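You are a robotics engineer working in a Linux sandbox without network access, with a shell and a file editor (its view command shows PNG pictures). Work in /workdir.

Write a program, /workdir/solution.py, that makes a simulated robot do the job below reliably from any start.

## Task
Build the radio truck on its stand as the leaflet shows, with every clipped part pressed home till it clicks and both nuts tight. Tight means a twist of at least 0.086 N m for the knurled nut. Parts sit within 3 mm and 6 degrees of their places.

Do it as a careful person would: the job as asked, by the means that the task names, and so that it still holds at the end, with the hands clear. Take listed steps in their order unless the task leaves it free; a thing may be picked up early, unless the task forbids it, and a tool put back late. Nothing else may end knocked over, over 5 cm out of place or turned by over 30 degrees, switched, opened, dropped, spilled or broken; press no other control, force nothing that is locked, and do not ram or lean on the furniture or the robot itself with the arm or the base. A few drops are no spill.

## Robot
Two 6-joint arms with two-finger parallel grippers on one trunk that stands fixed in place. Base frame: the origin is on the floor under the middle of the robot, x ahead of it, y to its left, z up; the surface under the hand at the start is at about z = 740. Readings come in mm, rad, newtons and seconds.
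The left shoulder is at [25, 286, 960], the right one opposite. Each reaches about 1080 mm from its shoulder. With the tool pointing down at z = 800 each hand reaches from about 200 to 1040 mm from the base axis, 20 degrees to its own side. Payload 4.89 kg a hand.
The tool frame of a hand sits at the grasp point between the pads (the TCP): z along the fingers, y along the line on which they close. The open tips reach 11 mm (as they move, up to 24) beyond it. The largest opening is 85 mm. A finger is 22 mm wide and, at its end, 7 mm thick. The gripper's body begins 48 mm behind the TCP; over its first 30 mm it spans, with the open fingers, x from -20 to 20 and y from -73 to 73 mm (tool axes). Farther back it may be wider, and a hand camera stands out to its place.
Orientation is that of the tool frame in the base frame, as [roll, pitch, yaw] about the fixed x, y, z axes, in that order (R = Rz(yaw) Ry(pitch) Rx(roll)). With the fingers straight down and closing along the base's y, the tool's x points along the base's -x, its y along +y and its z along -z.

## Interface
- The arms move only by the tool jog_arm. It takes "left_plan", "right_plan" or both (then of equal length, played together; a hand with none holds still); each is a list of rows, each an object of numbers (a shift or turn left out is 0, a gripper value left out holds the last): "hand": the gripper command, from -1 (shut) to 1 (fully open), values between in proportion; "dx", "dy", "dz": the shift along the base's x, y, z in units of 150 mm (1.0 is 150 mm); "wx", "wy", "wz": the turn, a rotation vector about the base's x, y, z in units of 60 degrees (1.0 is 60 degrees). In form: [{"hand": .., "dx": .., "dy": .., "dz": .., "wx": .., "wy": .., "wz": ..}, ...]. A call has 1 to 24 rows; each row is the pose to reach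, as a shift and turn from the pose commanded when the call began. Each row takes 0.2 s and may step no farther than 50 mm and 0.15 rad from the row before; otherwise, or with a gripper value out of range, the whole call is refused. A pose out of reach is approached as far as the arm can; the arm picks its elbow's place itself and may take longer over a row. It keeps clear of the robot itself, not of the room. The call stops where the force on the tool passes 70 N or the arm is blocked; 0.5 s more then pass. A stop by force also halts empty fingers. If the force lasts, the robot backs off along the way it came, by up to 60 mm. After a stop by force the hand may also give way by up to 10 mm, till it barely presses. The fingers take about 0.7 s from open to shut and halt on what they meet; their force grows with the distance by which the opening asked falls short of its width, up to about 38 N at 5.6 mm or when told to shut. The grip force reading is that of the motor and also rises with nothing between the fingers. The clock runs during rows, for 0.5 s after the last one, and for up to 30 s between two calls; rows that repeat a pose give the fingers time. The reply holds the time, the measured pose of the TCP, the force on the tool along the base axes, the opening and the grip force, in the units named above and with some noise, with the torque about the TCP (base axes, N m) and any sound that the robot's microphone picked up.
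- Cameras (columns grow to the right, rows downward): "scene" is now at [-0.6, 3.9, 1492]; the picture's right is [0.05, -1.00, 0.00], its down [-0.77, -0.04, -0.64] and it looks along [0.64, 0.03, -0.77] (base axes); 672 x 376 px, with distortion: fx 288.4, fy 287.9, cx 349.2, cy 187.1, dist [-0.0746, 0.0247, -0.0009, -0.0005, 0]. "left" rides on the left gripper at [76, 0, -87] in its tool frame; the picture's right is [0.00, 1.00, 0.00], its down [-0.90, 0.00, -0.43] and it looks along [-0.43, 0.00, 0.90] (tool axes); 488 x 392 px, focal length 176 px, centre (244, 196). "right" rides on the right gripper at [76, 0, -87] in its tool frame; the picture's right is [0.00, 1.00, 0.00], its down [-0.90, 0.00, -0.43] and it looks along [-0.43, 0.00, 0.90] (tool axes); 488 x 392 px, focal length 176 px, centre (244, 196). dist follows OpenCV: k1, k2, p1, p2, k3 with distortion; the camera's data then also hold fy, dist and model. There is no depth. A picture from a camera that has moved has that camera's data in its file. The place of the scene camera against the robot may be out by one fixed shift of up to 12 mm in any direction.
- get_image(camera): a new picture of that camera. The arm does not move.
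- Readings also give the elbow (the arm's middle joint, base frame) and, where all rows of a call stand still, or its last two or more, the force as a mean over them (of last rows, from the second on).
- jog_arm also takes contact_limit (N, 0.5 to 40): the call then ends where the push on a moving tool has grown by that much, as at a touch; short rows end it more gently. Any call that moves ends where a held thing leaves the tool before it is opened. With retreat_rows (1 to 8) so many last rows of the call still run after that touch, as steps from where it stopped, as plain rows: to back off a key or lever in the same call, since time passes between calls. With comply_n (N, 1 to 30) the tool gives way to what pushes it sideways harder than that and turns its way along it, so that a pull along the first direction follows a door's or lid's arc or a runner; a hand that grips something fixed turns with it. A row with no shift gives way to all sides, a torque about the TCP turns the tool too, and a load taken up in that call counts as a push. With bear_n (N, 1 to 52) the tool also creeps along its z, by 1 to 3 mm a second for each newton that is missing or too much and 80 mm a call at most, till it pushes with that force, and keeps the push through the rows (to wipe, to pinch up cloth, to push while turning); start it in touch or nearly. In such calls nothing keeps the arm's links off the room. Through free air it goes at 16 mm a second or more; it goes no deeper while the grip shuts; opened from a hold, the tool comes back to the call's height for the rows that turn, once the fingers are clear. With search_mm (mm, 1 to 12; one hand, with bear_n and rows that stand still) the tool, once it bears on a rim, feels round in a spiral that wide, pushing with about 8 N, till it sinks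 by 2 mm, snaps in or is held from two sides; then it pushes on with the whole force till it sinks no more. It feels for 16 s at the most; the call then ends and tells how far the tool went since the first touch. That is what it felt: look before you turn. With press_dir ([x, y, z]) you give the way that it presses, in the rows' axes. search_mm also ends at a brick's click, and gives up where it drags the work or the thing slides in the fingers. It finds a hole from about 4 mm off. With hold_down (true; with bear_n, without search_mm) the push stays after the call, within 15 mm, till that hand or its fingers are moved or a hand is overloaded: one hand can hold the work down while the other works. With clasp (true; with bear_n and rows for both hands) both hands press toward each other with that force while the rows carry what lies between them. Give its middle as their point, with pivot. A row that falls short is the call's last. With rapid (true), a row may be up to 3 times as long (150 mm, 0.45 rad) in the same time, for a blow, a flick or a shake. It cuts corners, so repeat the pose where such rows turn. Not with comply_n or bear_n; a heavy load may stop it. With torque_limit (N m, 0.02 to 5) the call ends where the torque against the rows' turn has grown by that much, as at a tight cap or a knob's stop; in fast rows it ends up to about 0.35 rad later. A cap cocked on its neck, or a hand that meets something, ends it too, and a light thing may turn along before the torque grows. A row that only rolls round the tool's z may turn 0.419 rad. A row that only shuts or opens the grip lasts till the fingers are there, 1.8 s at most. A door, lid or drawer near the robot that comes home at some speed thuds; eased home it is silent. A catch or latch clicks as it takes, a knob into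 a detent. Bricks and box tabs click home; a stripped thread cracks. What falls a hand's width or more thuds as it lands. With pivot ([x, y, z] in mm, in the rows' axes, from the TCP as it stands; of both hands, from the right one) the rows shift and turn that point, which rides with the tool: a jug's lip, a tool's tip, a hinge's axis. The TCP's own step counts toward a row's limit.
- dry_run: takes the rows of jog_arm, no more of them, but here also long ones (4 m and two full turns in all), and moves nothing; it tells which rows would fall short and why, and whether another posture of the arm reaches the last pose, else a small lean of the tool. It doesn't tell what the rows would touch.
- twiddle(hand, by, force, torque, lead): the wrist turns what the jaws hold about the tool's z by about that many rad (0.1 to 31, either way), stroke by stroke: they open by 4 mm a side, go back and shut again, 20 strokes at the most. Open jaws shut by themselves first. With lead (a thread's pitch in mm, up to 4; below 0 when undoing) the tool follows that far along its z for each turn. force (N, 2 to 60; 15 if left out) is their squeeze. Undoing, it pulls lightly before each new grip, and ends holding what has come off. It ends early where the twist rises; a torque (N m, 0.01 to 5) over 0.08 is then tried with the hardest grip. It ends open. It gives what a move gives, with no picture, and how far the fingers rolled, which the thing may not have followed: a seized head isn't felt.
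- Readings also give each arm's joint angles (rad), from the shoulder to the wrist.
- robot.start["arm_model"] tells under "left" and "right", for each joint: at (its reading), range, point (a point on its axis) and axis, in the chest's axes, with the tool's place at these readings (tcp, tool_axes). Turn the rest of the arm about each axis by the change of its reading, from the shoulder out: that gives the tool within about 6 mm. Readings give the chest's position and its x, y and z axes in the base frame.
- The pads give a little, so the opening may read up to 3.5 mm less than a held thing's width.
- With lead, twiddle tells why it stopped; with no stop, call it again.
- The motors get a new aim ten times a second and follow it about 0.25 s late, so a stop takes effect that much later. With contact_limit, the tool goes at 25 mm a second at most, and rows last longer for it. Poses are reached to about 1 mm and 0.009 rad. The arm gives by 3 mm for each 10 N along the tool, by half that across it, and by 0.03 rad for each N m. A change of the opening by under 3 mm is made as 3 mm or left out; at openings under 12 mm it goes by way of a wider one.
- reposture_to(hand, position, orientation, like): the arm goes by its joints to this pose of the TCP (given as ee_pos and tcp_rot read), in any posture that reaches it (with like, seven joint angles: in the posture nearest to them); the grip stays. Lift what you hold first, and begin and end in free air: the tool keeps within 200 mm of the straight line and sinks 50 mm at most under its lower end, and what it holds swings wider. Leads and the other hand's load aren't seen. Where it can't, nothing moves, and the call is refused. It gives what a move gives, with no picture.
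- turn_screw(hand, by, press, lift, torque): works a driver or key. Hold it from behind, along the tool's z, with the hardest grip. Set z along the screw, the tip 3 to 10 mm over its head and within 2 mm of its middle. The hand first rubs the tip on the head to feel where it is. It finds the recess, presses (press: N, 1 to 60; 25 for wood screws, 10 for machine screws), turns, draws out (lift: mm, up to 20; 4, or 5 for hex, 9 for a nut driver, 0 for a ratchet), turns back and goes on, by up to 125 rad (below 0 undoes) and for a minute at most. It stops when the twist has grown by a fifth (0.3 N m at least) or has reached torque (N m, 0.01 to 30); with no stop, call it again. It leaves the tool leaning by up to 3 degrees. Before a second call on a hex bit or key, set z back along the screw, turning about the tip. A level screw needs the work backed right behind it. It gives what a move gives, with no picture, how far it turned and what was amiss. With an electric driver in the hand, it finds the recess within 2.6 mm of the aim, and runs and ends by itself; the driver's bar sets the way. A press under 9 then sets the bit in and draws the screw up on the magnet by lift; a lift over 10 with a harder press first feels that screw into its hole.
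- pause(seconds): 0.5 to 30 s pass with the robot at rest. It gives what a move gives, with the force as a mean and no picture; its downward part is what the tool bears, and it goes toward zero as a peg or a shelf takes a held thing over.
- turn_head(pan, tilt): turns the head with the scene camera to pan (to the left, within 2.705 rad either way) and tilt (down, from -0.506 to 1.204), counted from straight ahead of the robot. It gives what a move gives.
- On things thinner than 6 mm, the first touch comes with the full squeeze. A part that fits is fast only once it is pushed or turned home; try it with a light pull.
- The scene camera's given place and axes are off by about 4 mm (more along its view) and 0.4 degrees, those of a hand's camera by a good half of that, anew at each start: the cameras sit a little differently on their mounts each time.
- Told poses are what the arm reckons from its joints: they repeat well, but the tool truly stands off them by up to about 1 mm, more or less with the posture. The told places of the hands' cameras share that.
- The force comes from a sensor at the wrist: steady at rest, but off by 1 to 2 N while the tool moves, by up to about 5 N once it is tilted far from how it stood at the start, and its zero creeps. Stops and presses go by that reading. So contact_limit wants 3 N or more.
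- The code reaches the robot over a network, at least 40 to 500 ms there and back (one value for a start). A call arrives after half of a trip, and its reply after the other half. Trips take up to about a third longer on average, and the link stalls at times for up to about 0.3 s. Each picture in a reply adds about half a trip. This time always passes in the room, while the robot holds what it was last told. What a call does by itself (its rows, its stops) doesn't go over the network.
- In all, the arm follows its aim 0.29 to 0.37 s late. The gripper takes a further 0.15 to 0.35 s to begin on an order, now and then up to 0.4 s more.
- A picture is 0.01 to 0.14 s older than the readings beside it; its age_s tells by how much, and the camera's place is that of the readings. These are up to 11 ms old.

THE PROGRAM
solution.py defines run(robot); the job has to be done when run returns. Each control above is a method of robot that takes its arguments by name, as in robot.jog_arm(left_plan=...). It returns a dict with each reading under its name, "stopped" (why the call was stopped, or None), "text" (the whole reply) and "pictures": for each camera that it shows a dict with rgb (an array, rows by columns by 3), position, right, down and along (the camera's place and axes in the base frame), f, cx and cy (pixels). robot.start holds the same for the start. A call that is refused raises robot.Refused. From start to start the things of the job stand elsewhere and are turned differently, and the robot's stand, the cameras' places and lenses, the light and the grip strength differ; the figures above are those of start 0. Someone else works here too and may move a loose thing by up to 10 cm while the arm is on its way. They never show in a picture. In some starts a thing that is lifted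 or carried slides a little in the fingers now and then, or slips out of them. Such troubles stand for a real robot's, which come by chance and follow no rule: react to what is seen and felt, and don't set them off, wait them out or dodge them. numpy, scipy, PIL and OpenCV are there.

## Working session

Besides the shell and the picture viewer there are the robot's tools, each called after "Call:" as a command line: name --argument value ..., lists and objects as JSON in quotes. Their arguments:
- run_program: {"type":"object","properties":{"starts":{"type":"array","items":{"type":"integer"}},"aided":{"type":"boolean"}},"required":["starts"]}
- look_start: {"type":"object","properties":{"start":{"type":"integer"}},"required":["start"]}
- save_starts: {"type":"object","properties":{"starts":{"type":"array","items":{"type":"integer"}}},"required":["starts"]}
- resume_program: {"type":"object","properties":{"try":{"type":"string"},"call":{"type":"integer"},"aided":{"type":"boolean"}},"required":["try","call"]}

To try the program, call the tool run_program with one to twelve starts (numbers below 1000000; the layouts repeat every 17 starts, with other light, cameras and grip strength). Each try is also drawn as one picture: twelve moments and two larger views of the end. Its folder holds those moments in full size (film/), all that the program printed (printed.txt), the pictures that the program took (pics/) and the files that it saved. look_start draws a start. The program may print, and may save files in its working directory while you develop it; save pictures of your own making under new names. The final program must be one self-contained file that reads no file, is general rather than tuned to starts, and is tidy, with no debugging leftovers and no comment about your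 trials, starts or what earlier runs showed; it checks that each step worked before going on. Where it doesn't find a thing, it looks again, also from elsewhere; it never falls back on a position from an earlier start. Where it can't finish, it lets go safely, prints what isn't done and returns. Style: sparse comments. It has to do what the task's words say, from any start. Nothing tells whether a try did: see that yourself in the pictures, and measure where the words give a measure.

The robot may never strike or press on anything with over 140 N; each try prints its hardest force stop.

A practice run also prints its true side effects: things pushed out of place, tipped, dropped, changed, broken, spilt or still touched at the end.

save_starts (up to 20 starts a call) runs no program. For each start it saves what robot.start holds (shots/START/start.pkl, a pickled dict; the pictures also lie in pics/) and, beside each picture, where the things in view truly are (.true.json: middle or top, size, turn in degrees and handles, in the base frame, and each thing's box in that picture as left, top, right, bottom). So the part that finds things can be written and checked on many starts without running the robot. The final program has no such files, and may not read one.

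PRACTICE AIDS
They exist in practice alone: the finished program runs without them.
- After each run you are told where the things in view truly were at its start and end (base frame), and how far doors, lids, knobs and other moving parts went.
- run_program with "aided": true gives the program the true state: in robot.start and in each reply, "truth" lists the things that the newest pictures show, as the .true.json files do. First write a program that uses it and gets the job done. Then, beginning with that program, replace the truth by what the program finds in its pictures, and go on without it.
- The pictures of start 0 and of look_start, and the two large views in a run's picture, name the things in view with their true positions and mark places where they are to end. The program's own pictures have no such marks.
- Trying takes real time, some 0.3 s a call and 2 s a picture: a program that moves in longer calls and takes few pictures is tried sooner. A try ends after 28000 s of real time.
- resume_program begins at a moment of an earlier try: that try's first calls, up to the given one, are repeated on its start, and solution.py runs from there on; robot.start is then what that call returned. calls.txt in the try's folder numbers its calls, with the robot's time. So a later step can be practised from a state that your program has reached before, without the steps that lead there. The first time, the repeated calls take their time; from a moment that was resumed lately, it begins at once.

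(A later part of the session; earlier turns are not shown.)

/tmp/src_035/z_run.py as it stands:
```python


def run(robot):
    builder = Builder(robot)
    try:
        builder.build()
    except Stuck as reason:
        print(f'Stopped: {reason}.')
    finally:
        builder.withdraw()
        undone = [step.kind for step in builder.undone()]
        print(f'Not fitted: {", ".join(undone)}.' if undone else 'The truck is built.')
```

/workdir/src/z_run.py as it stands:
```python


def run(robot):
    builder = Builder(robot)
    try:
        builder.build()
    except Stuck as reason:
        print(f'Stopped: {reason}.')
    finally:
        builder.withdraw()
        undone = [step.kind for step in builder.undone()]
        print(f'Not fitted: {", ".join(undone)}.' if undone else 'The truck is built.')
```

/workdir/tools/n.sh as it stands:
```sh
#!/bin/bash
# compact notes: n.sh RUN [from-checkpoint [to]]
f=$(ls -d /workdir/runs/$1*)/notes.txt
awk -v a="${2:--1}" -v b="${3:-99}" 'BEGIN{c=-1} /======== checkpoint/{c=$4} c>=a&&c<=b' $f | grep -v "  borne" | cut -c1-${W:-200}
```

```bash
cd /workdir; W=230 tools/n.sh 035_start122 8 | head -90
```

```text
[388] ======== checkpoint 8 strap cpu 159
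[394] examine strap [127, 128, 129] [-174.1 -134. -28.6] [2.8 -15.3 87.4] s0.67 m0.66 moved 0.4
[394] -- mount strap left [0. 0. 29.] [180. 0. 180.] 7 1.9
[396] hover 130 [0.2 0.3 -0.1 0. 0. -0. ] s0.80 l115 [0.8 0. ]
[399] gripped 8.1 7 [-0.2 -0. -0.1] [0. 0.3 1.9]
[402] held 131 strap [-0.8 0. 0.9 -0. -1.3 -0. ] s0.68 l78 [0.7 0.7] first 0.00
[402] truck [0.2 -0.1 0.1 -0. 0. 0. ] s0.57 l845
[404] touch [0.5 -0.1 -0.1] [0.1 -0.2 1.4]
[405] borne [0.8 -0.3 -0.4] [-0.7 0.4 5.9]
[409] seated strap 132 [0.3 0.1 0. -0.3 0.2 -0.5] s0.66 l91 set()
[409] ======== checkpoint 9 nut cpu 162
[415] examine nut [133, 134, 135] [-60.3 -186.4 -34.2] [0. -0. -60.1] s0.64 m0.68 moved 1.4
[415] -- mount nut left [0. 0. 23.5] [180. 0. 0.] 15.6 1.9
[417] hover 136 [0.4 -0. -0. -0. 0. 0. ] s0.65 l33 [0.7 0. ]
[420] gripped 16.0 15.6 [-0.3 0. 0.5] [-0.6 -0.3 1. ]
[423] held 137 nut [-0.3 0.1 0.2 0.1 0.2 -0. ] s0.64 l24 [-0.3 0. ] first 0.00
[423] truck [0.1 0.3 -0. -0. 0. -0. ] s0.54 l869
[425] touch [0.2 -0.5 -0.5] [-0.6 -0.3 1.7]
[426] borne [0.2 -0.5 -0.5] [-1.3 0.1 5.5]
[432] > twiddle {'by': 31, 'force': 15, 'torque': 0.125, 'lead': 0.05}  | fingers rolled: 18.151 strokes: 7
[432] twiddled -1.0 18.151 [-47. -0.2 50.4] [179.8 -0.1 100. ] 24.9 [-0.6 -0.7 0.6]
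[434] > twiddle {'by': 31, 'force': 15, 'torque': 0.125, 'lead': 0.05}  | fingers rolled: 15.708 strokes: 6
[434] twiddled -1.0 15.708 [-47.3 -0.1 50.2] [179.4 0.8 100.7] 24.9 [0.3 -0.5 1.2]
[436] > twiddle {'by': 31, 'force': 15, 'torque': 0.125, 'lead': 0.05} the twist at the wrist rose to the torque asked for | fingers rolled: 4.014 strokes: 4
[436] twiddled -1.0 4.014 [-46.8 0.4 50.9] [-179.4 -0.3 -80.5] 24.9 [0.1 0.6 1. ]
[438] > twiddle {'by': 31, 'force': 15, 'torque': 0.125, 'lead': 0.05} the twist at the wrist rose to the torque asked for | fingers rolled: 0.017 strokes: 2
[438] twiddled -1.0 0.017 [-46.8 0.3 50.9] [-179.6 -0.4 -85. ] 24.9 [0. -0.6 0.7]
[440] seated nut 138 [0.4 -0.7 -0. 0.5 0.7 0. ] s0.61 l33 set()
[440] ======== checkpoint 10 nut cpu 167
[448] examine nut [139, 140, 141] [262.4 240. -34.6] [-0. -0. 152.3] s0.59 m0.71 moved 1.8
[448] -- mount nut right [5.6 0. 22.7] [180. 15. 0.] 15.6 4.7
[450] hover 142 [0.1 -0.5 -0. -0. 0. 0. ] s0.60 l36 [0.7 0. ]
[452] settled [-0.8 -0.1 1.3 0.2 -0.1 -0. ] [-0.8 -0.2 0.6 -0.3 0.1 0. ]
[454] gripped 15.7 15.6 [-0.3 -0. 0.2] [-0.4 -1. 0.9]
[457] held 143 nut [-0.1 -0. 0.2 -0. 0.6 0. ] s0.55 l24 [0.1 0. ] first 0.00
[457] truck [-0.6 -0.1 -0.3 -0. -0. 0.2] s0.54 l1200
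[459] touch [-0.2 0.3 -0.4] [-0.6 -0.4 1.3]
[460] borne [-0.2 0.3 -0.4] [-1.3 -0.6 5.7]
[466] > twiddle {'by': 31, 'force': 15, 'torque': 0.125, 'lead': 0.05}  | fingers rolled: 18.5 strokes: 7
[466] twiddled 3.0 18.5 [30.7 -0.6 53.4] [179.8 -0.6 139.6] 24.9 [-0.5 -0.5 0. ]
[468] > twiddle {'by': 31, 'force': 15, 'torque': 0.125, 'lead': 0.05}  | fingers rolled: 15.708 strokes: 6
[468] twiddled 3.0 15.708 [30.6 -0.5 53.9] [179.1 -0.4 139.9] 24.9 [-0.9 0. -0.4]
[470] > twiddle {'by': 31, 'force': 15, 'torque': 0.125, 'lead': 0.05} the jaws are shut, and hold nothing | fingers rolled: 0.0 strokes: 0
[470] twiddled 3.0 0.0 [30.2 -0.7 57.7] [179.1 -0.4 139.9] 0.0 [-0.7 -0.5 -0.6]
[472] > twiddle {'by': 31, 'force': 15, 'torque': 0.125, 'lead': 0.05} the jaws are shut, and hold nothing | fingers rolled: 0.0 strokes: 0
[472] twiddled 3.0 0.0 [30.3 -0.7 57.7] [179.1 -0.4 139.9] 0.0 [-1. -0.1 -1. ]
[474] > twiddle {'by': 31, 'force': 15, 'torque': 0.125, 'lead': 0.05} the jaws are shut, and hold nothing | fingers rolled: 0.0 strokes: 0
[474] twiddled 3.0 0.0 [30.3 -0.7 57.7] [179.1 -0.4 139.9] 0.0 [-1. -0.4 -0.5]
[475] !! TAKE OFF nut
[481] examine nut [144, 145, 146] [32.8 -1.1 29.3] [12.2 -78.7 -161.8] s0.48 m0.38 moved 2.1
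[481] -- lay open nut right [-21.7 0. 11. ] [180. 67.5 180. ] 15.6 7.3
[484] hover 147 [-0.4 0.6 -0. -0. -0. -0. ] s0.68 l20 [0.9 0.1]
[487] gripped 16.5 15.6 [-0.3 0. 0. ] [-1.6 -0.1 -0.7]
[490] > jog_arm {} stopped in row 7 (right hand): the held thing left the tool | 
[490] !! TROUBLE the nut has slipped in the fingers
[503] followed truck [-25. -13.2 1.9 -0. 0. 0.2] 0.37
[552] standing aerial 0.13
[552] SURVEY 148 177 [('body', [305, 110, 4]), ('spoiler', [332, 31, -2]), ('bumper', [209, 20, -17]), ('bumper', [31, 130, -18]), ('lamp bar', [37, -181, -34]), ('nut', [-28, -49, 12]), ('stopper', [206, -111, -19]), ('stopper', 
[558] examine nut [178, 179, 180] [-33.5 -27.1 36.8] [-20.9 -60.3 -69. ] s0.52 m0.19 moved 33.2
[558] -- lay open nut left [-18.6 0. 16.3] [180. -52.5 0. ] 15.6 11.4
[560] hover 181 [-2.1 0.5 0.1 -0. -0. 0. ] s0.58 l29 [0.8 0.1]
[563] gripped 16.0 15.6 [0.2 -0. -0.8] [0.3 -1.4 1.9]
[564] fast 1.7 [-0.8 -0.5 -2.8]
[573] examine nut [182, 183, 184] [-33.7 -24.1 44. ] [-56.7 -35.8 112.9] s0.54 m0.41 moved 7.7
[573] -- mount nut left [8.2 0. 21.8] [180. -22.5 180. ] 15.6 8.8
[575] hover 185 [-0.9 0.5 -0.2 -0. -0. 0. ] s0.33 l26 [-0.2 0.1]
[575] !! TROUBLE the nut has been moved
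[582] examine nut [186, 187, 188] [-37.4 -21.2 46.3] [61.4 10.1 55.8] s0.40 m0.09 moved 5.3
[595] followed truck [0.3 0.9 1.4 0. 0. 0.3] 0.38
[642] standing aerial 0.15
[642] SURVEY 189 217 [('body', [304, 111, 5]), ('spoiler', [335, 30, -3]), ('bumper', [209, 20, -18]), ('bumper', [32, 131, -18]), ('lamp bar', [36, -182, -34]), ('nut', [45, -20, 43]), ('stopper', [207, -110, -20]), ('stopper', [
[649] examine nut [218, 219, 220] [44.3 -24.1 39.2] [53.9 -36.1 31.5] s0.52 m0.53 moved 5.9
[649] -- mount nut right [8.2 0. 21.8] [180. -22.5 180. ] 15.6 7.9
[651] hover 221 [-1.7 0.1 -0.3 0. -0. -0. ] s0.44 l26 [0.6 0. ]
[654] !! TROUBLE the fingers met something on the way to the nut
[661] examine nut [222, 223, 224] [42.5 -18.7 35.6] [-12.4 -0.9 7.5] s0.69 m0.53 moved 6.7
[661] -- mount nut right [0. 0. 25.5] [180. 0. 180.] 15.6 4.4
[663] hover 225 [0.7 -0.8 -0.1 0. -0. -0. ] s0.68 l33 [-0.7 0. ]
[666] gripped 16.0 15.6 [0.2 0. -0.1] [-0.8 -0.3 -0.4]
[667] fast -0.4 [-1.6 0.4 -3.8]
[676] examine nut [226, 227, 228] [43.1 -19. 35.6] [84.9 5.7 14.1] s0.56 m0.44 moved 0.7
[676] -- lay open nut right [18.3 0. 21.2] [180. 60. 0.] 15.6 13.5
[678] hover 229 [1.3 1.9 0. -0. 0. 0.1] s0.42 l23 [0.9 0.1]
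[681] > jog_arm {} stopped in row 1 (right hand): the held thing left the tool | 
[681] gripped 0.0 15.6 [-0.6 0. -0.7] [-1.9 1.1 0.4]
[683] !! TROUBLE the fingers did not close on the nut
[690] examine nut [230, 231, 232] [37.3 -24.1 35.8] [-18.6 -19.8 152. ] s0.56 m0.32 moved 7.7
[690] -- mount nut right [5. 0. 25.5] [180. 0. 0.] 15.6 7.2
[693] hover 233 [0.5 -1.1 -0.1 0. 0. 0.1] s0.50 l31 [-0.1 0. ]
[696] !! TROUBLE the fingers met something on the way to the nut
```

```bash
cd /workdir; wc -l src/*.py; ls runs | tail -15; cat tools/build.py; cat tools/n.sh
```

```text
   213 src/a_geometry.py
   138 src/b1_models.py
    29 src/b2_gripper.py
    36 src/b3_bench.py
    74 src/b4_parts.py
   286 src/c_vision.py
   149 src/d_arm.py
   163 src/e_scene.py
   146 src/g_find.py
   193 src/h_grasp.py
   186 src/i_look.py
   377 src/j_build.py
    12 src/z_run.py
  2002 total
030_start112
031_start102
032_start102
033_start109
034_start109
035_start107
035_start110
035_start112
035_start113
035_start114
035_start115
035_start116
035_start117
035_start118
035_start122
import sys,glob
parts=[open(f).read() for f in sorted(glob.glob('/workdir/src/[a-y]*.py'))]
if len(sys.argv)>1: parts+=[open('/workdir/dev/rec.py').read()]+[open(f'/workdir/dev/{n}.py').read() for n in sys.argv[1:]]
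else: parts.append(open('/workdir/src/z_run.py').read())
open('/workdir/solution.py','w').write(''.join(parts))
compile(''.join(parts),'solution.py','exec')
#!/bin/bash
# compact notes: n.sh RUN [from-checkpoint [to]]
f=$(ls -d /workdir/runs/$1*)/notes.txt
awk -v a="${2:--1}" -v b="${3:-99}" 'BEGIN{c=-1} /======== checkpoint/{c=$4} c>=a&&c<=b' $f | grep -v "  borne" | cut -c1-${W:-200}
```

```bash
cd /workdir; cat src/a_geometry.py src/d_arm.py
```

```text
"""Builds the radio truck on its stand, part by part, in the order of the leaflet."""
import collections
import contextlib
import dataclasses
import functools
import itertools

import cv2
import numpy as np
from scipy.spatial import ConvexHull
from scipy.spatial.transform import Rotation

cv2.setNumThreads(1)

# ---------------------------------------------------------------- poses (4 x 4, mm)

EX, EY, EZ = np.eye(3)
RANDOM = np.random.default_rng(0)


def unit(v):
    return v / (np.linalg.norm(v, axis=-1, keepdims=True) + 1e-12)


def rotation(vector):
    return Rotation.from_rotvec(vector).as_matrix()


def rotvec(matrix):
    return Rotation.from_matrix(matrix).as_rotvec()


def pose(position=(0, 0, 0), axes=np.eye(3)):
    result = np.eye(4)
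    result[:3, :3], result[:3, 3] = axes, position
    return result


def shift(x=0.0, y=0.0, z=0.0):
    return pose((x, y, z))


def turn(axis, degrees):
    return pose(axes=rotation(np.radians(degrees) * np.asarray(axis, float)))


def inverse(p):
    return pose(-p[:3, 3] @ p[:3, :3], p[:3, :3].T)


def apply(p, points):
    return points @ p[:3, :3].T + p[:3, 3]


def nudged(p, step):
    """The pose shifted by step[:3] and turned about its own origin by step[3:]."""
    return pose(p[:3, 3] + step[:3], rotation(step[3:6]) @ p[:3, :3])


def difference(a, b):
    return np.r_[a[:3, 3] - b[:3, 3], rotvec(a[:3, :3] @ b[:3, :3].T)]


def distance(a, b):
    return float(np.linalg.norm(a[:3, 3] - b[:3, 3]))


def angle(u, v):
    return float(np.degrees(np.arccos(np.clip(unit(u) @ unit(v), -1, 1))))


def swing(u, v):
    """The shortest rotation that takes direction u to direction v."""
    axis = np.cross(u, v)
    if np.linalg.norm(axis) < 1e-6:
        axis = np.cross(u, EX if abs(u[0]) < 0.9 else EY)
    return rotation(unit(axis) * np.radians(angle(u, v)))


# ---------------------------------------------------------------- solids made of convex pieces

WOOD, BLACK, GREY, WHITE, RED, ORANGE, YELLOW, GREEN, BLUE, PURPLE, METAL, ANY, HOLE = range(13)


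def box(x, y, z, colour):
    spans = [(-s, s) if np.isscalar(s) else s for s in (x, y, z)]
    return np.array(list(itertools.product(*spans)), float), colour


def rod(axis, at, profile, colour, sides=20):
    """A convex turned piece along an axis; the profile lists (height, radius)."""
    a = (np.arange(sides) + 0.5) * 2 * np.pi / sides
    rings = [np.c_[at[0] + r * np.cos(a), at[1] + r * np.sin(a), np.full(sides, h)] for h, r in profile]
    return np.vstack(rings)[:, {'x': [2, 0, 1], 'y': [0, 2, 1], 'z': [0, 1, 2]}[axis]], colour


def tube(axis, at, span, radius, colour, sides=20):
    return rod(axis, at, [(span[0], radius), (span[1], radius)], colour, sides)


def slab(half_x, half_y, radius, z, colour):
    a = np.radians(np.linspace(0, 90, 5))
    corner = np.c_[half_x - radius + radius * np.cos(a), half_y - radius + radius * np.sin(a)]
    return np.array([(sx * x, sy * y, h) for x, y in corner for sx in (-1, 1) for sy in (-1, 1) for h in z]), colour


def hull(points, colour):
    return np.array(points, float), colour


class Solid:
    def __init__(self, pieces, spacing=2.0):
        self.pieces = pieces
        self.corners = np.vstack([points for points, _ in pieces])
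        self.low, self.high = self.corners.min(0), self.corners.max(0)
        self.middle = (self.low + self.high) / 2
        self.radius = float(np.linalg.norm(self.corners - self.middle, axis=1).max())
        planes, owners, samples = [], [], []
        for index, (points, _) in enumerate(pieces):
            shell = ConvexHull(points)
            faces, face_of = np.unique(shell.equations.round(4) + 0.0, axis=0, return_inverse=True)
            planes.append(faces)
            owners += [index] * len(faces)
            for i, k in zip(*np.nonzero(face_of[shell.neighbors] > face_of[:, None])):
                a, b = points[np.delete(shell.simplices[i], k)]
                length = np.linalg.norm(b - a)
                count = max(1, round(length / spacing))
                common = np.r_[(b - a) / length, faces[face_of[i], :3], faces[face_of[shell.neighbors[i, k]], :3], length / count]
                samples.append(np.c_[a + np.outer((np.arange(count) + 0.5) / count, b - a), np.tile(common, (count, 1))])
        self.planes = np.vstack(planes).astype(np.float32)
        self.owners = np.array(owners)
        self.first = np.searchsorted(self.owners, np.arange(len(pieces) + 1))
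        self.colours = np.array([colour for _, colour in pieces])[self.owners]
        self.bounds = np.array([(points.min(0), points.max(0)) for points, _ in pieces], np.float32)
        self.edges = np.vstack(samples)
        self.probes = np.vstack([self.corners, self.edges[:, :3]])
        self.sharp = (self.edges[:, 6:9] * self.edges[:, 9:12]).sum(1) < 0.8

    def depth(self, points):
        """How far each point lies outside the solid (negative: inside)."""
        heights = self.planes[:, :3] @ points.T.astype(np.float32) + self.planes[:, 3:]
        return np.min([heights[a:b].max(0) for a, b in itertools.pairwise(self.first)], axis=0)

    def skin(self):
        """Points spread evenly over the surface, in random order: places, normals, colours, and the whole area."""
        shells = [ConvexHull(points) for points, _ in self.pieces]
        corners = np.vstack([shell.points[shell.simplices] for shell in shells])
        normals = np.vstack([shell.equations[:, :3] for shell in shells])
        colours = np.concatenate([[colour] * len(shell.simplices) for shell, (_, colour) in zip(shells, self.pieces)])
        areas = np.linalg.norm(np.cross(corners[:, 1] - corners[:, 0], corners[:, 2] - corners[:, 0]), axis=1) / 2
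        which = RANDOM.choice(len(areas), 3000, p=areas / areas.sum())
        points = np.einsum('nk,nkd->nd', RANDOM.dirichlet((1, 1, 1), len(which)), corners[which])
        bare = self.depth(points + 0.1 * normals[which]) > 0.05
        points, which = points[bare], which[bare]
        order, apart = [0], np.full(len(points), np.inf)
        marks = np.c_[points, normals[which] * 2]
        while len(order) < 500:
            apart = np.minimum(apart, np.linalg.norm(marks - marks[order[-1]], axis=1))
            order.append(int(apart.argmax()))
        return points[order].astype(np.float32), normals[which[order]].astype(np.float32), colours[which[order]], areas.sum() * bare.mean()

    def cast(self, origin, rays):
        """For each ray, the multiple of it at which it meets the solid, and the face met (-1: none)."""
        rays = rays.astype(np.float32)
        origin = np.broadcast_to(origin, rays.shape).astype(np.float32)
        reach, face = np.full(len(rays), np.inf, np.float32), np.full(len(rays), -1)
        scale = 1 / np.where(rays == 0, np.float32(1e-9), rays)
        ends = [(self.bounds[:, side, :, None] - origin.T) * scale.T for side in (0, 1)]
        near, far = np.minimum(*ends).max(1), np.maximum(*ends).min(1)
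        for index, passes in enumerate((near <= far) & (far > 0)):
            which = np.nonzero(passes & (near[index] < reach))[0]
            if len(which):
                planes = self.planes[self.first[index]:self.first[index + 1]]
                slope = planes[:, :3] @ rays[which].T + np.float32(1e-12)
                cut = -(planes[:, :3] @ origin[which].T + planes[:, 3:]) / slope
                entries = np.where(slope < 0, cut, -np.inf)
                entry = entries.max(0)
                met = (entry < np.where(slope > 0, cut, np.inf).min(0)) & (entry > 0) & (entry < reach[which])
                reach[which[met]], face[which[met]] = entry[met], self.first[index] + entries.argmax(0)[met]
        return reach, face

    def outline(self, eye, width):
        """Edge points seen from the eye: place, direction across, length, and the faces on either side."""
        sight = self.edges[:, :3] - eye
        front_a, front_b = (self.edges[:, 6:9] * sight).sum(1) < 0, (self.edges[:, 9:12] * sight).sum(1) < 0
        edges = self.edges[(front_a != front_b) | (self.sharp & front_a)]
        sight = edges[:, :3] - eye
        depth = np.linalg.norm(sight, axis=1)
        across = np.cross(sight / depth[:, None], edges[:, 3:6])
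        length, across = edges[:, 12] * np.linalg.norm(across, axis=1), unit(across)
        reach, face = self.cast(eye, np.vstack([sight - width * across, sight + width * across]))
        gap, face = (np.minimum(reach, 9).reshape(2, -1) - 1) * depth, face.reshape(2, -1)
        colour = np.where(face < 0, -1, self.colours[face])
        bent = (self.planes[face[0], :3] * self.planes[face[1], :3]).sum(1) < 0.8
        keep = (gap.min(0) > -1 - 6 * width) & (gap.min(0) < 1 + 6 * width)
        keep &= (colour[0] != colour[1]) | bent | (abs(gap[0] - gap[1]) > 6)
        flip = gap[0] > gap[1]
        across[flip], face[:, flip] = -across[flip], face[::-1, flip]
        return edges[keep, :3], across[keep], length[keep], face[:, keep]


def gap(first, first_pose, second, second_pose, within=15.0):
    """The clearance between two solids, where it is less than the given limit."""
    relative = inverse(second_pose) @ first_pose
    least = within
    if np.linalg.norm(apply(relative, first.middle) - second.middle) < first.radius + second.radius + within:
        for a, b, move in ((first, second, relative), (second, first, inverse(relative))):
            points = apply(move, a.probes)
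            points = points[((points > b.low - least) & (points < b.high + least)).all(1)]
            if len(points):
                least = min(least, float(b.depth(points).min()))
    return least


# ---------------------------------------------------------------- the arms

DOWN = turn(EY, 180)
WIDEST = 85.3


class Trouble(Exception):
    """A step did not go as planned; it can be tried anew."""


class Stuck(Exception):
    """The job cannot go on."""


# What a hand holds, where in the tool's frame, and how wide it is between the pads.
Load = collections.namedtuple('Load', 'thing held width')


class Arm:
    def __init__(self, robot, name, sounds):
        self.robot, self.name, self.sounds = robot, name, sounds
        self.side = 1 if name == 'left' else -1
        model = robot.start['arm_model'][name]
        chest = pose(robot.start['chest position'], np.transpose(robot.start['chest axes']))
        self.moving = [i for i, (low, high) in enumerate(model['range']) if high > low]
        self.zero, self.limits = np.array(model['at'])[self.moving], np.array(model['range'])[self.moving]
        self.points = apply(chest, np.array(model['point'])[self.moving])
        self.axes = unit(np.array(model['axis'])[self.moving] @ chest[:3, :3].T)
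        self.home = chest @ pose(model['tcp'], Rotation.from_matrix(np.transpose(model['tool_axes'])).as_matrix())
        self.mount, self.load, self.lost = np.zeros(6), None, None
        self.read(robot.start)
        self.aim = self.tool

    def read(self, reply):
        def reading(key):
            return np.array(reply[f'{self.name}_{key}'], float)

        self.tool = pose(reading('ee_pos'), Rotation.from_euler('xyz', reading('tcp_rot')).as_matrix())
        self.joints, self.force = reading('joint angles')[self.moving], reading('wrist_force')
        self.opening, self.stopped = float(reading('opening')), reply['stopped']

    def ask(self, control, **arguments):
        try:
            reply = getattr(self.robot, control)(**arguments)
        except self.robot.Refused as refusal:
            raise Trouble(f'the robot refused a move: {refusal}') from refusal
        self.read(reply)
        self.sounds.update(sound for line in reply['text'].splitlines() if line.startswith('heard') for sound in ('snap', 'pop') if sound in line)
        return reply

    def chain(self, joints):
        """The tool's pose and the joints' points and axes."""
        moved, points, axes = np.eye(4), [], []
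        for point, axis, turned in zip(self.points, self.axes, rotation(self.axes * (joints - self.zero)[:, None])):
            points.append(apply(moved, point))
            axes.append(moved[:3, :3] @ axis)
            moved = moved @ pose(point - turned @ point, turned)
        return moved @ self.home, np.array(points), np.array(axes)

    def solve(self, goal, joints=None):
        """The joint angles for a pose of the tool, with the arm's posture kept; None where there are none."""
        joints = (self.zero if joints is None else joints).copy()
        for _ in range(25):
            tool, points, axes = self.chain(joints)
            twist = (swing(tool[:3, 2], goal[:3, 2]) @ tool[:3, :3]).T @ goal[:3, :3]
            roll = np.arctan2(twist[1, 0], twist[0, 0])
            joints[5] += roll * (axes[5] @ tool[:3, 2])
            error = difference(goal, tool @ turn(EZ, np.degrees(roll)))
            if np.linalg.norm(error * (1, 1, 1, 300, 300, 300)) < 0.3:
                joints[5] = (joints[5] + np.pi) % (2 * np.pi) - np.pi
                inside = (joints > self.limits[:, 0] + 0.04).all() and (joints < self.limits[:, 1] - 0.04).all()
                folded = joints[2] > 2.76 - 0.45 * max(0, joints[3] - 4.1) or joints[3] + joints[4] > 6.2
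                return joints if inside and not folded and joints[2] > 0.3 and 0.4 < joints[4] < np.pi - 0.4 else None
            step = np.linalg.lstsq(np.c_[np.cross(axes, tool[:3, 3] - points), axes].T, error, rcond=None)[0]
            joints += step / max(1, abs(step).max() / 0.5)
        return None

    def line(self, start, goal):
        """Poses along a straight line, turning the way that the joints allow."""
        first, last = self.solve(start), self.solve(goal)
        small = np.linalg.norm(difference(goal, start)[3:]) < 0.5
        if not small and (first is None or last is None):
            raise Trouble('a pose is out of reach')
        for count in itertools.count(max(1, int(np.ceil(distance(start, goal) / 45)))):
            shares = np.arange(1, count + 1) / count
            poses = [nudged(start, share * difference(goal, start)) for share in shares]
            if not small:
                for share, between in zip(shares[:-1], poses):
                    between[:3, :3] = self.chain(first + share * (last - first))[0][:3, :3]
            if max(np.linalg.norm(difference(a, b)[3:]) for a, b in itertools.pairwise([start] + poses)) < 0.14:
                return poses

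    def follow(self, poses, opening=None, rest=0, **options):
        """Moves through the poses and stays at the last for some rows; returns why it stopped, if it did."""
        poses = poses + poses[-1:] * rest
        grip = {} if opening is None else {'hand': float(np.clip(2 * opening / WIDEST - 1, -1, 1))}
        for first in range(0, len(poses), 24):
            steps = [difference(p, self.aim) / np.repeat((150, np.pi / 3), 3) for p in poses[first:first + 24]]
            rows = [dict(zip(('dx', 'dy', 'dz', 'wx', 'wy', 'wz'), step.tolist()), **grip) for step in steps]
            self.ask('jog_arm', **{f'{self.name}_plan': rows}, **options)
            self.aim = poses[first:first + 24][-1]
            if np.linalg.norm(difference(self.tool, self.aim) * (1, 1, 1, 90, 90, 90)) > 4 or self.stopped or 'bear_n' in options:
                note('  off aim', difference(self.tool, self.aim) * [1, 1, 1, 57, 57, 57], self.force) if not self.stopped and 'bear_n' not in options else 0
                self.aim = self.tool
            if self.load and (self.opening < max(self.load.width - 4.5, 0.7 * self.load.width) or 'left the tool' in (self.stopped or '')):
                self.lost, self.load = self.load.thing, None
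                raise Trouble(f'the {self.lost.kind} has slipped in the fingers')
            if self.stopped:
                break
        return self.stopped

    def move(self, goal, opening=None, rest=0, **options):
        return self.follow(self.line(self.aim, goal), opening, rest, **options)

    def rise(self, height):
        self.move(shift(z=height) @ self.aim, rest=1)
        self.aim = self.tool

    def settle(self, goal):
        """In free air: steers the measured pose onto the goal."""
        self.move(goal, rest=1)
        error = difference(goal, self.tool)
        if np.linalg.norm(error[:3]) > 1.2 or np.linalg.norm(error[3:]) > 0.015:
            self.aim = self.tool
            self.move(goal, rest=1)
            note('settled', error * [1, 1, 1, 57, 57, 57], difference(self.tool, goal) * [1, 1, 1, 57, 57, 57])

    def bear(self, force, rest=4, **options):
        self.follow([self.aim], rest=rest, bear_n=force, press_dir=[0, 0, -1], **options)

    def grip(self, opening):
        self.follow([self.aim], opening)

    def look(self):
        return View(self.robot.get_image(camera=self.name)['pictures'][self.name], self.mount, self.tool, self.opening)


def upright(position, yaw=0.0, tilt=0.0):
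    """The tool pointing down; a tilt leans it so that its camera comes lower and looks flatter."""
    return pose(position) @ turn(EZ, yaw) @ turn(EY, -tilt) @ DOWN


def viewpoint(target, yaw, tilt, height, aside=0):
    """The pose from which the camera, at this height above the target, sees it just beyond the fingers."""
    tool = upright((0, 0, 0), yaw, tilt)
    sight = tool[:3, :3] @ (-0.27, np.tan(np.radians(aside)), 1)
    return pose(target + sight * height / sight[2] - apply(tool, CAMERA[:3, 3])) @ tool
```

```bash
cd /workdir; cat src/b1_models.py src/b2_gripper.py src/b3_bench.py src/b4_parts.py
```

```text
# ---------------------------------------------------------------- the kit; x to the truck's front, y to its left

BOTH = (-1, 1)
THIN = 0.15


def sided(span, side):
    return side * span[0], side * span[1]


def post(x, y, profile, colour=GREY):
    return rod('z', (x, y), profile, colour, 12)


def spot(x, y, z, radius, colour):
    return tube('z', (x, y), (z - THIN, z + THIN), radius, colour, 12)


def brackets(x, y, half_x, half_y, arm, height):
    pieces = []
    for end in BOTH:
        pieces.append(box(np.add(x, sided((half_x, half_x + 2), end)), (y - half_y - 2, y + half_y + 2), (0, height), GREY))
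        pieces += [box(np.add(x, sided((half_x - arm, half_x), end)), np.add(y, sided((half_y, half_y + 2), side)), (0, height), GREY) for side in BOTH]
    return pieces


def chassis_pieces():
    pieces = [slab(138, 34, 10, (-2.6, 0), GREY), hull([(x, y, z) for x, y in ((110, -7), (110, 7), (118.5, 0)) for z in (0, THIN)], WHITE)]
    for side in BOTH:
        pieces.append(box((-76, 73), sided((31.4, 34), side), (0, 10.6), GREY))
        for x in (-88, 85):
            pieces.append(box((x - 3.3, x + 3.3), sided((24, 34), side), (0, 11.4), GREY))
            pieces += [hull([(x + end * (7.65 + a * (4.35 - cut)), side * (29 + b * (5 - cut)), z)
                             for a in BOTH for b in BOTH for z, cut in ((0, 0), (25.5, 0), (27.5, 1.1))], GREY) for end in BOTH]
        pieces += [post(129 * end, 15 * side, [(0, 2.3), (9, 2.3)]) for end in BOTH]
    pieces += brackets(-8, 0, 31.6, 16.6, 14, 5) + brackets(55, 15, 13.6, 8.7, 6, 3) + brackets(55, -15.7, 12.1, 6.6, 5, 4)
    for x in (-106, 104):
        pieces += [post(x, 0, [(0, 4), (42, 4)]), post(x, 0, [(42, 2.5), (53, 2.5)])]
    for x in (-47, 31):
        pieces += [post(x, 0, [(0, 4), (18, 4)]), post(x, 0, [(18, 1.8), (33, 1.8)], ANY)]
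    return pieces


def axle_pieces(outer, geared):
    pieces = [tube('y', (0, 0), (-35, 35), 2.8, ANY, 12), tube('y', (0, 0), (-12, 12), 4.8, BLACK, 12)]
    for side in BOTH:
        pieces += [rod('y', (0, 0), [(side * 39.3, 27), (side * 42, 29.6), (side * (outer - 3), 29.6), (side * outer, 27)], BLACK, 24),
                   tube('y', (0, 0), sided((39.1, outer + THIN), side), 18, ANY),
                   tube('y', (0, 0), sided((34.4, 39), side), 4.3, BLACK, 12)]
    if geared:
        pieces.append(tube('y', (0, 0), (15, 21), 13, WHITE))
    return pieces


def motor_pieces():
    return [rod('y', (0, 0), [(-15.5, 12), (9.5, 12), (11, 10.5)], METAL), tube('y', (0, 0), (-20.5, -15.5), 12, RED),
            tube('y', (0, 0), (-21, -20.5), 11.5, ANY), tube('y', (0, 0), (11, 15), 1.2, ANY, 8), tube('y', (0, 0), (15, 21), 8.5, YELLOW)]


def keeper_pieces():
    pieces = [box(11.5, 34.5, (0, 2.5), BLUE), box(5, 16, (2.5, 11.5), BLUE)]
    for side in BOTH:
        pieces += [box(7, sided((32, 34.5), side), (-7, 0), BLUE), box(3, sided((24, 32), side), (-11.5, 0), BLUE)]
    return pieces


def servo_pieces():
    return [box(11.5, 6, (-15, 7), PURPLE), tube('z', (5.5, 0), (7, 11), 5.5, PURPLE), tube('z', (5.5, 0), (11, 13), 2.3, WHITE, 12),
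            box((-8, 9), 2, (13, 14.7), WHITE)]


def receiver_pieces():
    return [box(13, 8, 8, GREEN)] + [box((x - 1, x + 1), 5.5, (8, 8 + THIN), HOLE) for x in (-8, -4, 4, 8)]


def battery_pieces():
    return [box(31, 16, 9, BLUE), box(27.5, 13, (9, 9 + THIN), WHITE)]


def strap_pieces():
    return [slab(46, 7, 5, (0, 3), BLACK), box(16, 3.5, (3, 13), BLACK)] + [spot(39 * side, 0, z, 2.5, ANY) for side in BOTH for z in (0, 3)]


def nut_pieces():
    return [tube('z', (0, 0), (-6.3, 6.3), 7.8, RED)] + [spot(0, 0, 6.3 * side, 2.4, HOLE) for side in BOTH]


def bumper_pieces():
    return [slab(8.5, 29, 6, (-8, 8), ORANGE)] + [spot(0, 15 * side, 8 * end, 2.6, HOLE) for side in BOTH for end in BOTH]


def body_pieces():
    def pane(points, out):
        return hull([np.add(p, lift * np.array(out)) for p in points for lift in (-1, 0.3)], BLACK)

    cab = [(x, side * 28, z) for side in BOTH for x, z in ((-36, 0), (46, 0), (-32, 29), (22, 29))]
    pieces = [slab(118, 38, 14, (-24.5, 0), YELLOW), hull(cab, YELLOW), box((52, 92), 13, (0, 1.5), YELLOW),
              pane([(x, side * 26, z) for side in BOTH for x, z in ((42.5, 4.2), (24, 26.6))], (0.77, 0, 0.64)),
              box((118, 118.3), 13, (-17, -5), BLACK), post(66, 27, [(0, 4.5), (10, 4.5)], BLACK)]
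    pieces += [spot(x, 0, 0, 2.9, BLACK) for x in (-106, 104)]
    for side in BOTH:
        pieces += [post(-76, 18 * side, [(0, 2), (7, 2)], YELLOW), post(4, 15 * side, [(29, 2), (36, 2)], YELLOW),
                   pane([(x, side * 28, z) for x, z in ((-24, 5), (38, 5), (20, 25), (-24, 25))], (0, side, 0)),
                   box(100, sided((38, 38.2), side), (-11, -8), BLACK)]
    return pieces


def spoiler_pieces():
    pieces = [box(15, 44, (22, 25), RED), box((-15, -13), 44, (25, 31), RED)]
    for side in BOTH:
        pieces += [box(17, sided((44, 46), side), (19, 34), RED), post(0, 18 * side, [(0, 5), (22, 5)], RED)]
    return pieces


def lamp_bar_pieces():
    return [box(5.5, 25, 6, BLACK)] + [tube('x', (y, 0), (5.5, 6.5), 4, WHITE, 12) for y in (-18, -6, 6, 18)] + [
        spot(0, 15 * side, 6 * end, 2.4, HOLE) for side in BOTH for end in BOTH]


def stopper_pieces():
    return [rod('z', (0, 0), [(-6.7, 7), (4.9, 7), (6.1, 4), (6.7, 1)], BLACK), spot(0, 0, -6.7, 2.8, HOLE)]


def aerial_pieces():
    return [post(0, 0, [(0, 2), (13, 2)], WHITE), post(0, 0, [(13, 4.1), (29, 4.1)], BLACK), post(0, 0, [(29, 1.6), (118.5, 1.6)], WHITE),
            post(0, 0, [(118.5, 2.5), (125, 2.5)], RED)]


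SOLIDS = {
    'chassis': Solid(chassis_pieces(), 3),
    'geared axle': Solid(axle_pieces(64, True), 3),
    'plain axle': Solid(axle_pieces(58, False), 3),
    'motor': Solid(motor_pieces()), 'keeper': Solid(keeper_pieces()), 'servo': Solid(servo_pieces()), 'receiver': Solid(receiver_pieces()),
    'battery': Solid(battery_pieces()), 'strap': Solid(strap_pieces()), 'nut': Solid(nut_pieces()), 'bumper': Solid(bumper_pieces()),
    'body': Solid(body_pieces(), 3), 'spoiler': Solid(spoiler_pieces()), 'lamp bar': Solid(lamp_bar_pieces()), 'stopper': Solid(stopper_pieces()), 'aerial': Solid(aerial_pieces()),
}


# ---------------------------------------------------------------- the gripper, in the tool frame

def finger_tip(opening):
    return np.sqrt(57.5 ** 2 - (opening / 2 - 5.65) ** 2) - 33


@functools.cache
def gripper(opening):
    def link(half_x, joints, side):
        ring = np.radians(np.arange(22.5, 360, 45))
        return hull([(x, side * (y + 6.3 * np.cos(a)), z + 6.3 * np.sin(a)) for x in (-half_x, half_x) for y, z in joints for a in ring], BLACK)

    pad, tip = opening / 2, finger_tip(opening)
    swung = 0.51 - np.arcsin((pad - 5.65) / 57.5)
    inner, outer, crank = (pad + 7.5, tip - 44.5), (pad + 25.5, tip - 51), (30.6 + 32 * np.cos(swung), -83.5 + 32 * np.sin(swung))
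    pieces = []
    for side in BOTH:
        pieces += [box(11, sided((pad, pad + 7), side), (tip - 37.5, tip), BLACK),
                   hull([(x, side * (pad + y), tip - z) for x in (-7, 7) for y, z in ((7, 6), (13, 9), (14.5, 44), (7, 44))], BLACK),
                   link(13.5, (inner, outer), side), link(17, (inner, (13.2, -77.5)), side), link(16, (outer, crank), side)]
    pieces += [hull([(a * x, b * y, z) for a in BOTH for b in BOTH for x, y, z in ((13, 21, -48), (18, 38, -66), (20, 42, -100))], BLACK),
               tube('z', (0, 0), (-200, -95), 40, BLACK, 12), box((-57, -36), 17, (-123, -84), BLACK),
               hull([(x, y, z) for y in (-16, 16) for x, z in ((38, -125), (38, -112), (62, -90), (90, -77), (100, -98), (70, -112))], BLACK)]
    return Solid(pieces, 6)


PADS = Solid([box((-11.3, 10.7), sided((42.6, 49.6), side), (-26.5, 10), BLACK) for side in BOTH], 1)


# ---------------------------------------------------------------- the workplace, seen from the chassis on its stand

TABLE, BOARD_TOP = -41.0, -27.0
BOARD_SPAN = np.array([(-449, -128), (449, 172)])


def easel(x, foot):
    return hull([(end, y, z) for end in x for y, z in ((foot, TABLE), (foot + 156, 230), (foot + 220, TABLE))], WHITE)


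def room_solid(leaflet_span, leaflet_foot):
    return Solid([box((-900, 1500), (-900, 900), (-80, TABLE), WOOD), box((-900, -610), (-900, 900), (TABLE, 1200), GREY),
                  box((-900, 1500), (375, 900), (TABLE, 1200), GREY), box((295, 1500), (265, 400), (185, 255), WHITE),
                  easel(leaflet_span, leaflet_foot), easel((590, 1060), 158)], 40)


def fixture_pieces():
    def block(x, y, height):
        return box(x, y, (BOARD_TOP, BOARD_TOP + height), WOOD)

    pieces = [box(*BOARD_SPAN.T, (TABLE, BOARD_TOP), WOOD), block((241, 270), (3, 31), 15)]
    pieces += [block((x - 3.5, x + 3.5), (32, 152), 3) for x in (-329, -290, -244, -205)]
    pieces += [block((-401, -366), (y - 3, y + 3), 12) for y in (25, 48)] + [block((x - 12, x + 12), (-68, -28), 10) for x in (-263, -205)]
    pieces += [block((383, 387), (y - 2, y + 2), 8) for y in (0, -36)]
    for side in BOTH:
        pieces += [block(sided((26, 50), side), 46, 23.6), block(sided((138.5, 150), side), 15, 31)]
        pieces += [block(sided((26, 50), side), sided((34.5, 46), end), 31) for end in BOTH]
    return pieces


FIXTURES = Solid(fixture_pieces(), 4)
NEIGHBOURS = Solid([box((485, 610), (-135, -65), (TABLE, 0), GREEN), box((488, 592), (-22, 22), (TABLE, -3), WHITE),
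                    box((492, 558), (68, 108), (TABLE, 18), YELLOW)], 4)
LEAFLET = Solid([hull([(x, y + back, z - 36) for x in (-210, 210) for y, z in ((0, 0), (125, 216.5)) for back in (0, 3)], WHITE)], 8)


# ---------------------------------------------------------------- how each kind of part may lie, and where it is taken

# A part looks the same after any of its turns; its ups are the directions in it that may point up at rest.
Kind = collections.namedtuple('Kind', 'colours turns ups pinches')
# The jaws close along the axis to the width; the fingertips go about so deep past the point. One with a cost is for moving only.
Pinch = collections.namedtuple('Pinch', 'axis width point depth cost', defaults=(0,))


def leaning(degrees):
    return np.cos(np.radians(degrees)) * EZ + np.sin(np.radians(degrees)) * EX


def turns(x=1, y=1, z=1):
    return np.array([turn(EX, 360 * i / x) @ turn(EY, 360 * j / y) @ turn(EZ, 360 * k / z) for i, j, k in np.ndindex(x, y, z)])


KINDS = {
    'body': Kind([YELLOW], turns(), [EZ], [Pinch(EY, 56, (0, 0, 18), 12)]),
    'geared axle': Kind([BLACK], turns(y=24), [EZ], [Pinch(EY, 24.7, (0, 51.6 * side, 20), 4) for side in BOTH]),
    'plain axle': Kind([BLACK], turns(y=24, z=2), [EZ], [Pinch(EY, 18.7, (0, 48.6 * side, 20), 4) for side in BOTH]),
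    'spoiler': Kind([RED], turns(), [EZ, leaning(45), leaning(-45), -EZ],
                    [Pinch(EX, 30, (0, 0, 24), 8)] + [Pinch(EY, 2, (0, 45 * side, 28), 2, 1) for side in BOTH]),
    'battery': Kind([BLUE], turns(z=2), [EZ, EY, -EZ], [Pinch(EY, 32, (0, 0, 3), 6), Pinch(EX, 62, (0, 0, 0), 3, 3)]),
    'keeper': Kind([BLUE], turns(z=2), [EZ, leaning(57), leaning(126), -EZ],
                   [Pinch(EY, 32, (0, 0, 7), 3), Pinch(EX, 10, (0, 0, 7), 3, 1), Pinch(EY, 69, (0, 0, -1), 4, 2)]),
    'bumper': Kind([ORANGE], turns(x=2, z=2), [EZ, EX], [Pinch(EY, 58, (0, 0, 2), 5), Pinch(EX, 17, (0, 0, 2), 5), Pinch(EZ, 16, (0, 0, 0), 3, 2)]),
    'servo': Kind([PURPLE], turns(), [EZ, EY, -EY, EX, -EX], [Pinch(EY, 12, (0, 0, -1), 7), Pinch(EX, 23, (0, 0, -3), 2, 1)]),
    'receiver': Kind([GREEN], turns(z=2), [EZ, EY, EX, -EZ],
                     [Pinch(EY, 16, (0, 0, 2), 2.7), Pinch(EX, 26, (0, 0, 0), 1, 2), Pinch(EZ, 16, (0, 0, 0), 1, 2)]),
    'motor': Kind([METAL, YELLOW], turns(y=24), [EZ, EY, -EY], [Pinch(EY, 42, (0, 0, 0), 5), Pinch(EX, 24, (0, -3, 0), 6, 2)]),
    'strap': Kind([BLACK], turns(z=2), [EZ, EY, -EZ], [Pinch(EY, 7, (0, 0, 8), 3.5), Pinch(EX, 32, (0, 0, 8), 2, 3)]),
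    'lamp bar': Kind([BLACK], turns(x=2), [EZ, EX, -EX],
                     [Pinch(EY, 50, (0, 0, 1), 4), Pinch(EX, 12, (0.5, 0, 1), 4, 3), Pinch(EZ, 12, (0, 0, 0), 3, 2)]),
    'nut': Kind([RED], turns(x=2, z=24), [EZ, EX], [Pinch(EY, 15.6, (0, 0, 2), 3)]),
    'stopper': Kind([BLACK], turns(z=24), [EZ, EX], [Pinch(EY, 14, (0, 0, 2), 5)]),
    'aerial': Kind([BLACK], turns(z=24), [EX], [Pinch(EY, 8.2, (0, 0, 23), 5)]),
}
AERIAL_HOLDER = shift(255.5, 17.3, -26)

# The leaflet's order: the part, its place on the chassis, how far it slides down into its seat, how far above the seat
# it may rest before it is pressed, and the force (N) with which a clipped part is pressed while it is still held.
@dataclasses.dataclass(eq=False)
class Step:
    kind: str
    seat: np.ndarray
    entry: float
    catch: float
    force: int = 0


DECK = 44.0
STEPS = [
    Step('motor', shift(-68, 0.7, 13), 14, 2.5),
    Step('geared axle', shift(-87.7, 0, 13.5), 18, 4),
    Step('plain axle', shift(85.3, 0, 13.5), 18, 4),
    Step('keeper', shift(-88, 0, 27.7), 13, 3.5, 26),
    Step('keeper', shift(85, 0, 27.7), 13, 3.5, 26),
    Step('receiver', shift(55, 15, 8), 6, 2.2, 20),
    Step('servo', shift(55, -15.7, 15), 6, 3, 20),
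    Step('battery', shift(-8, 0, 9), 8, 2),
    Step('strap', shift(-8, 0, 18), 16, 3),
    Step('nut', shift(-47, 0, 27.5), 9, 2.5),
    Step('nut', shift(31, 0, 27.5), 9, 2.5),
    Step('bumper', shift(-129, 0, 8), 10, 4, 20),
    Step('bumper', shift(129, 0, 8), 10, 4, 20),
    Step('body', shift(0, 0, DECK), 30, 3),
    Step('stopper', shift(-106, 0, DECK + 6.7), 10, 4.5, 11),
    Step('stopper', shift(104, 0, DECK + 6.7), 10, 4.5, 11),
    Step('aerial', shift(66, 27, DECK - 2), 12, 6, 20),
    Step('lamp bar', shift(4, 0, DECK + 35), 8, 4, 20),
    Step('spoiler', shift(-76, 0, DECK), 8, 4, 20),
]
```

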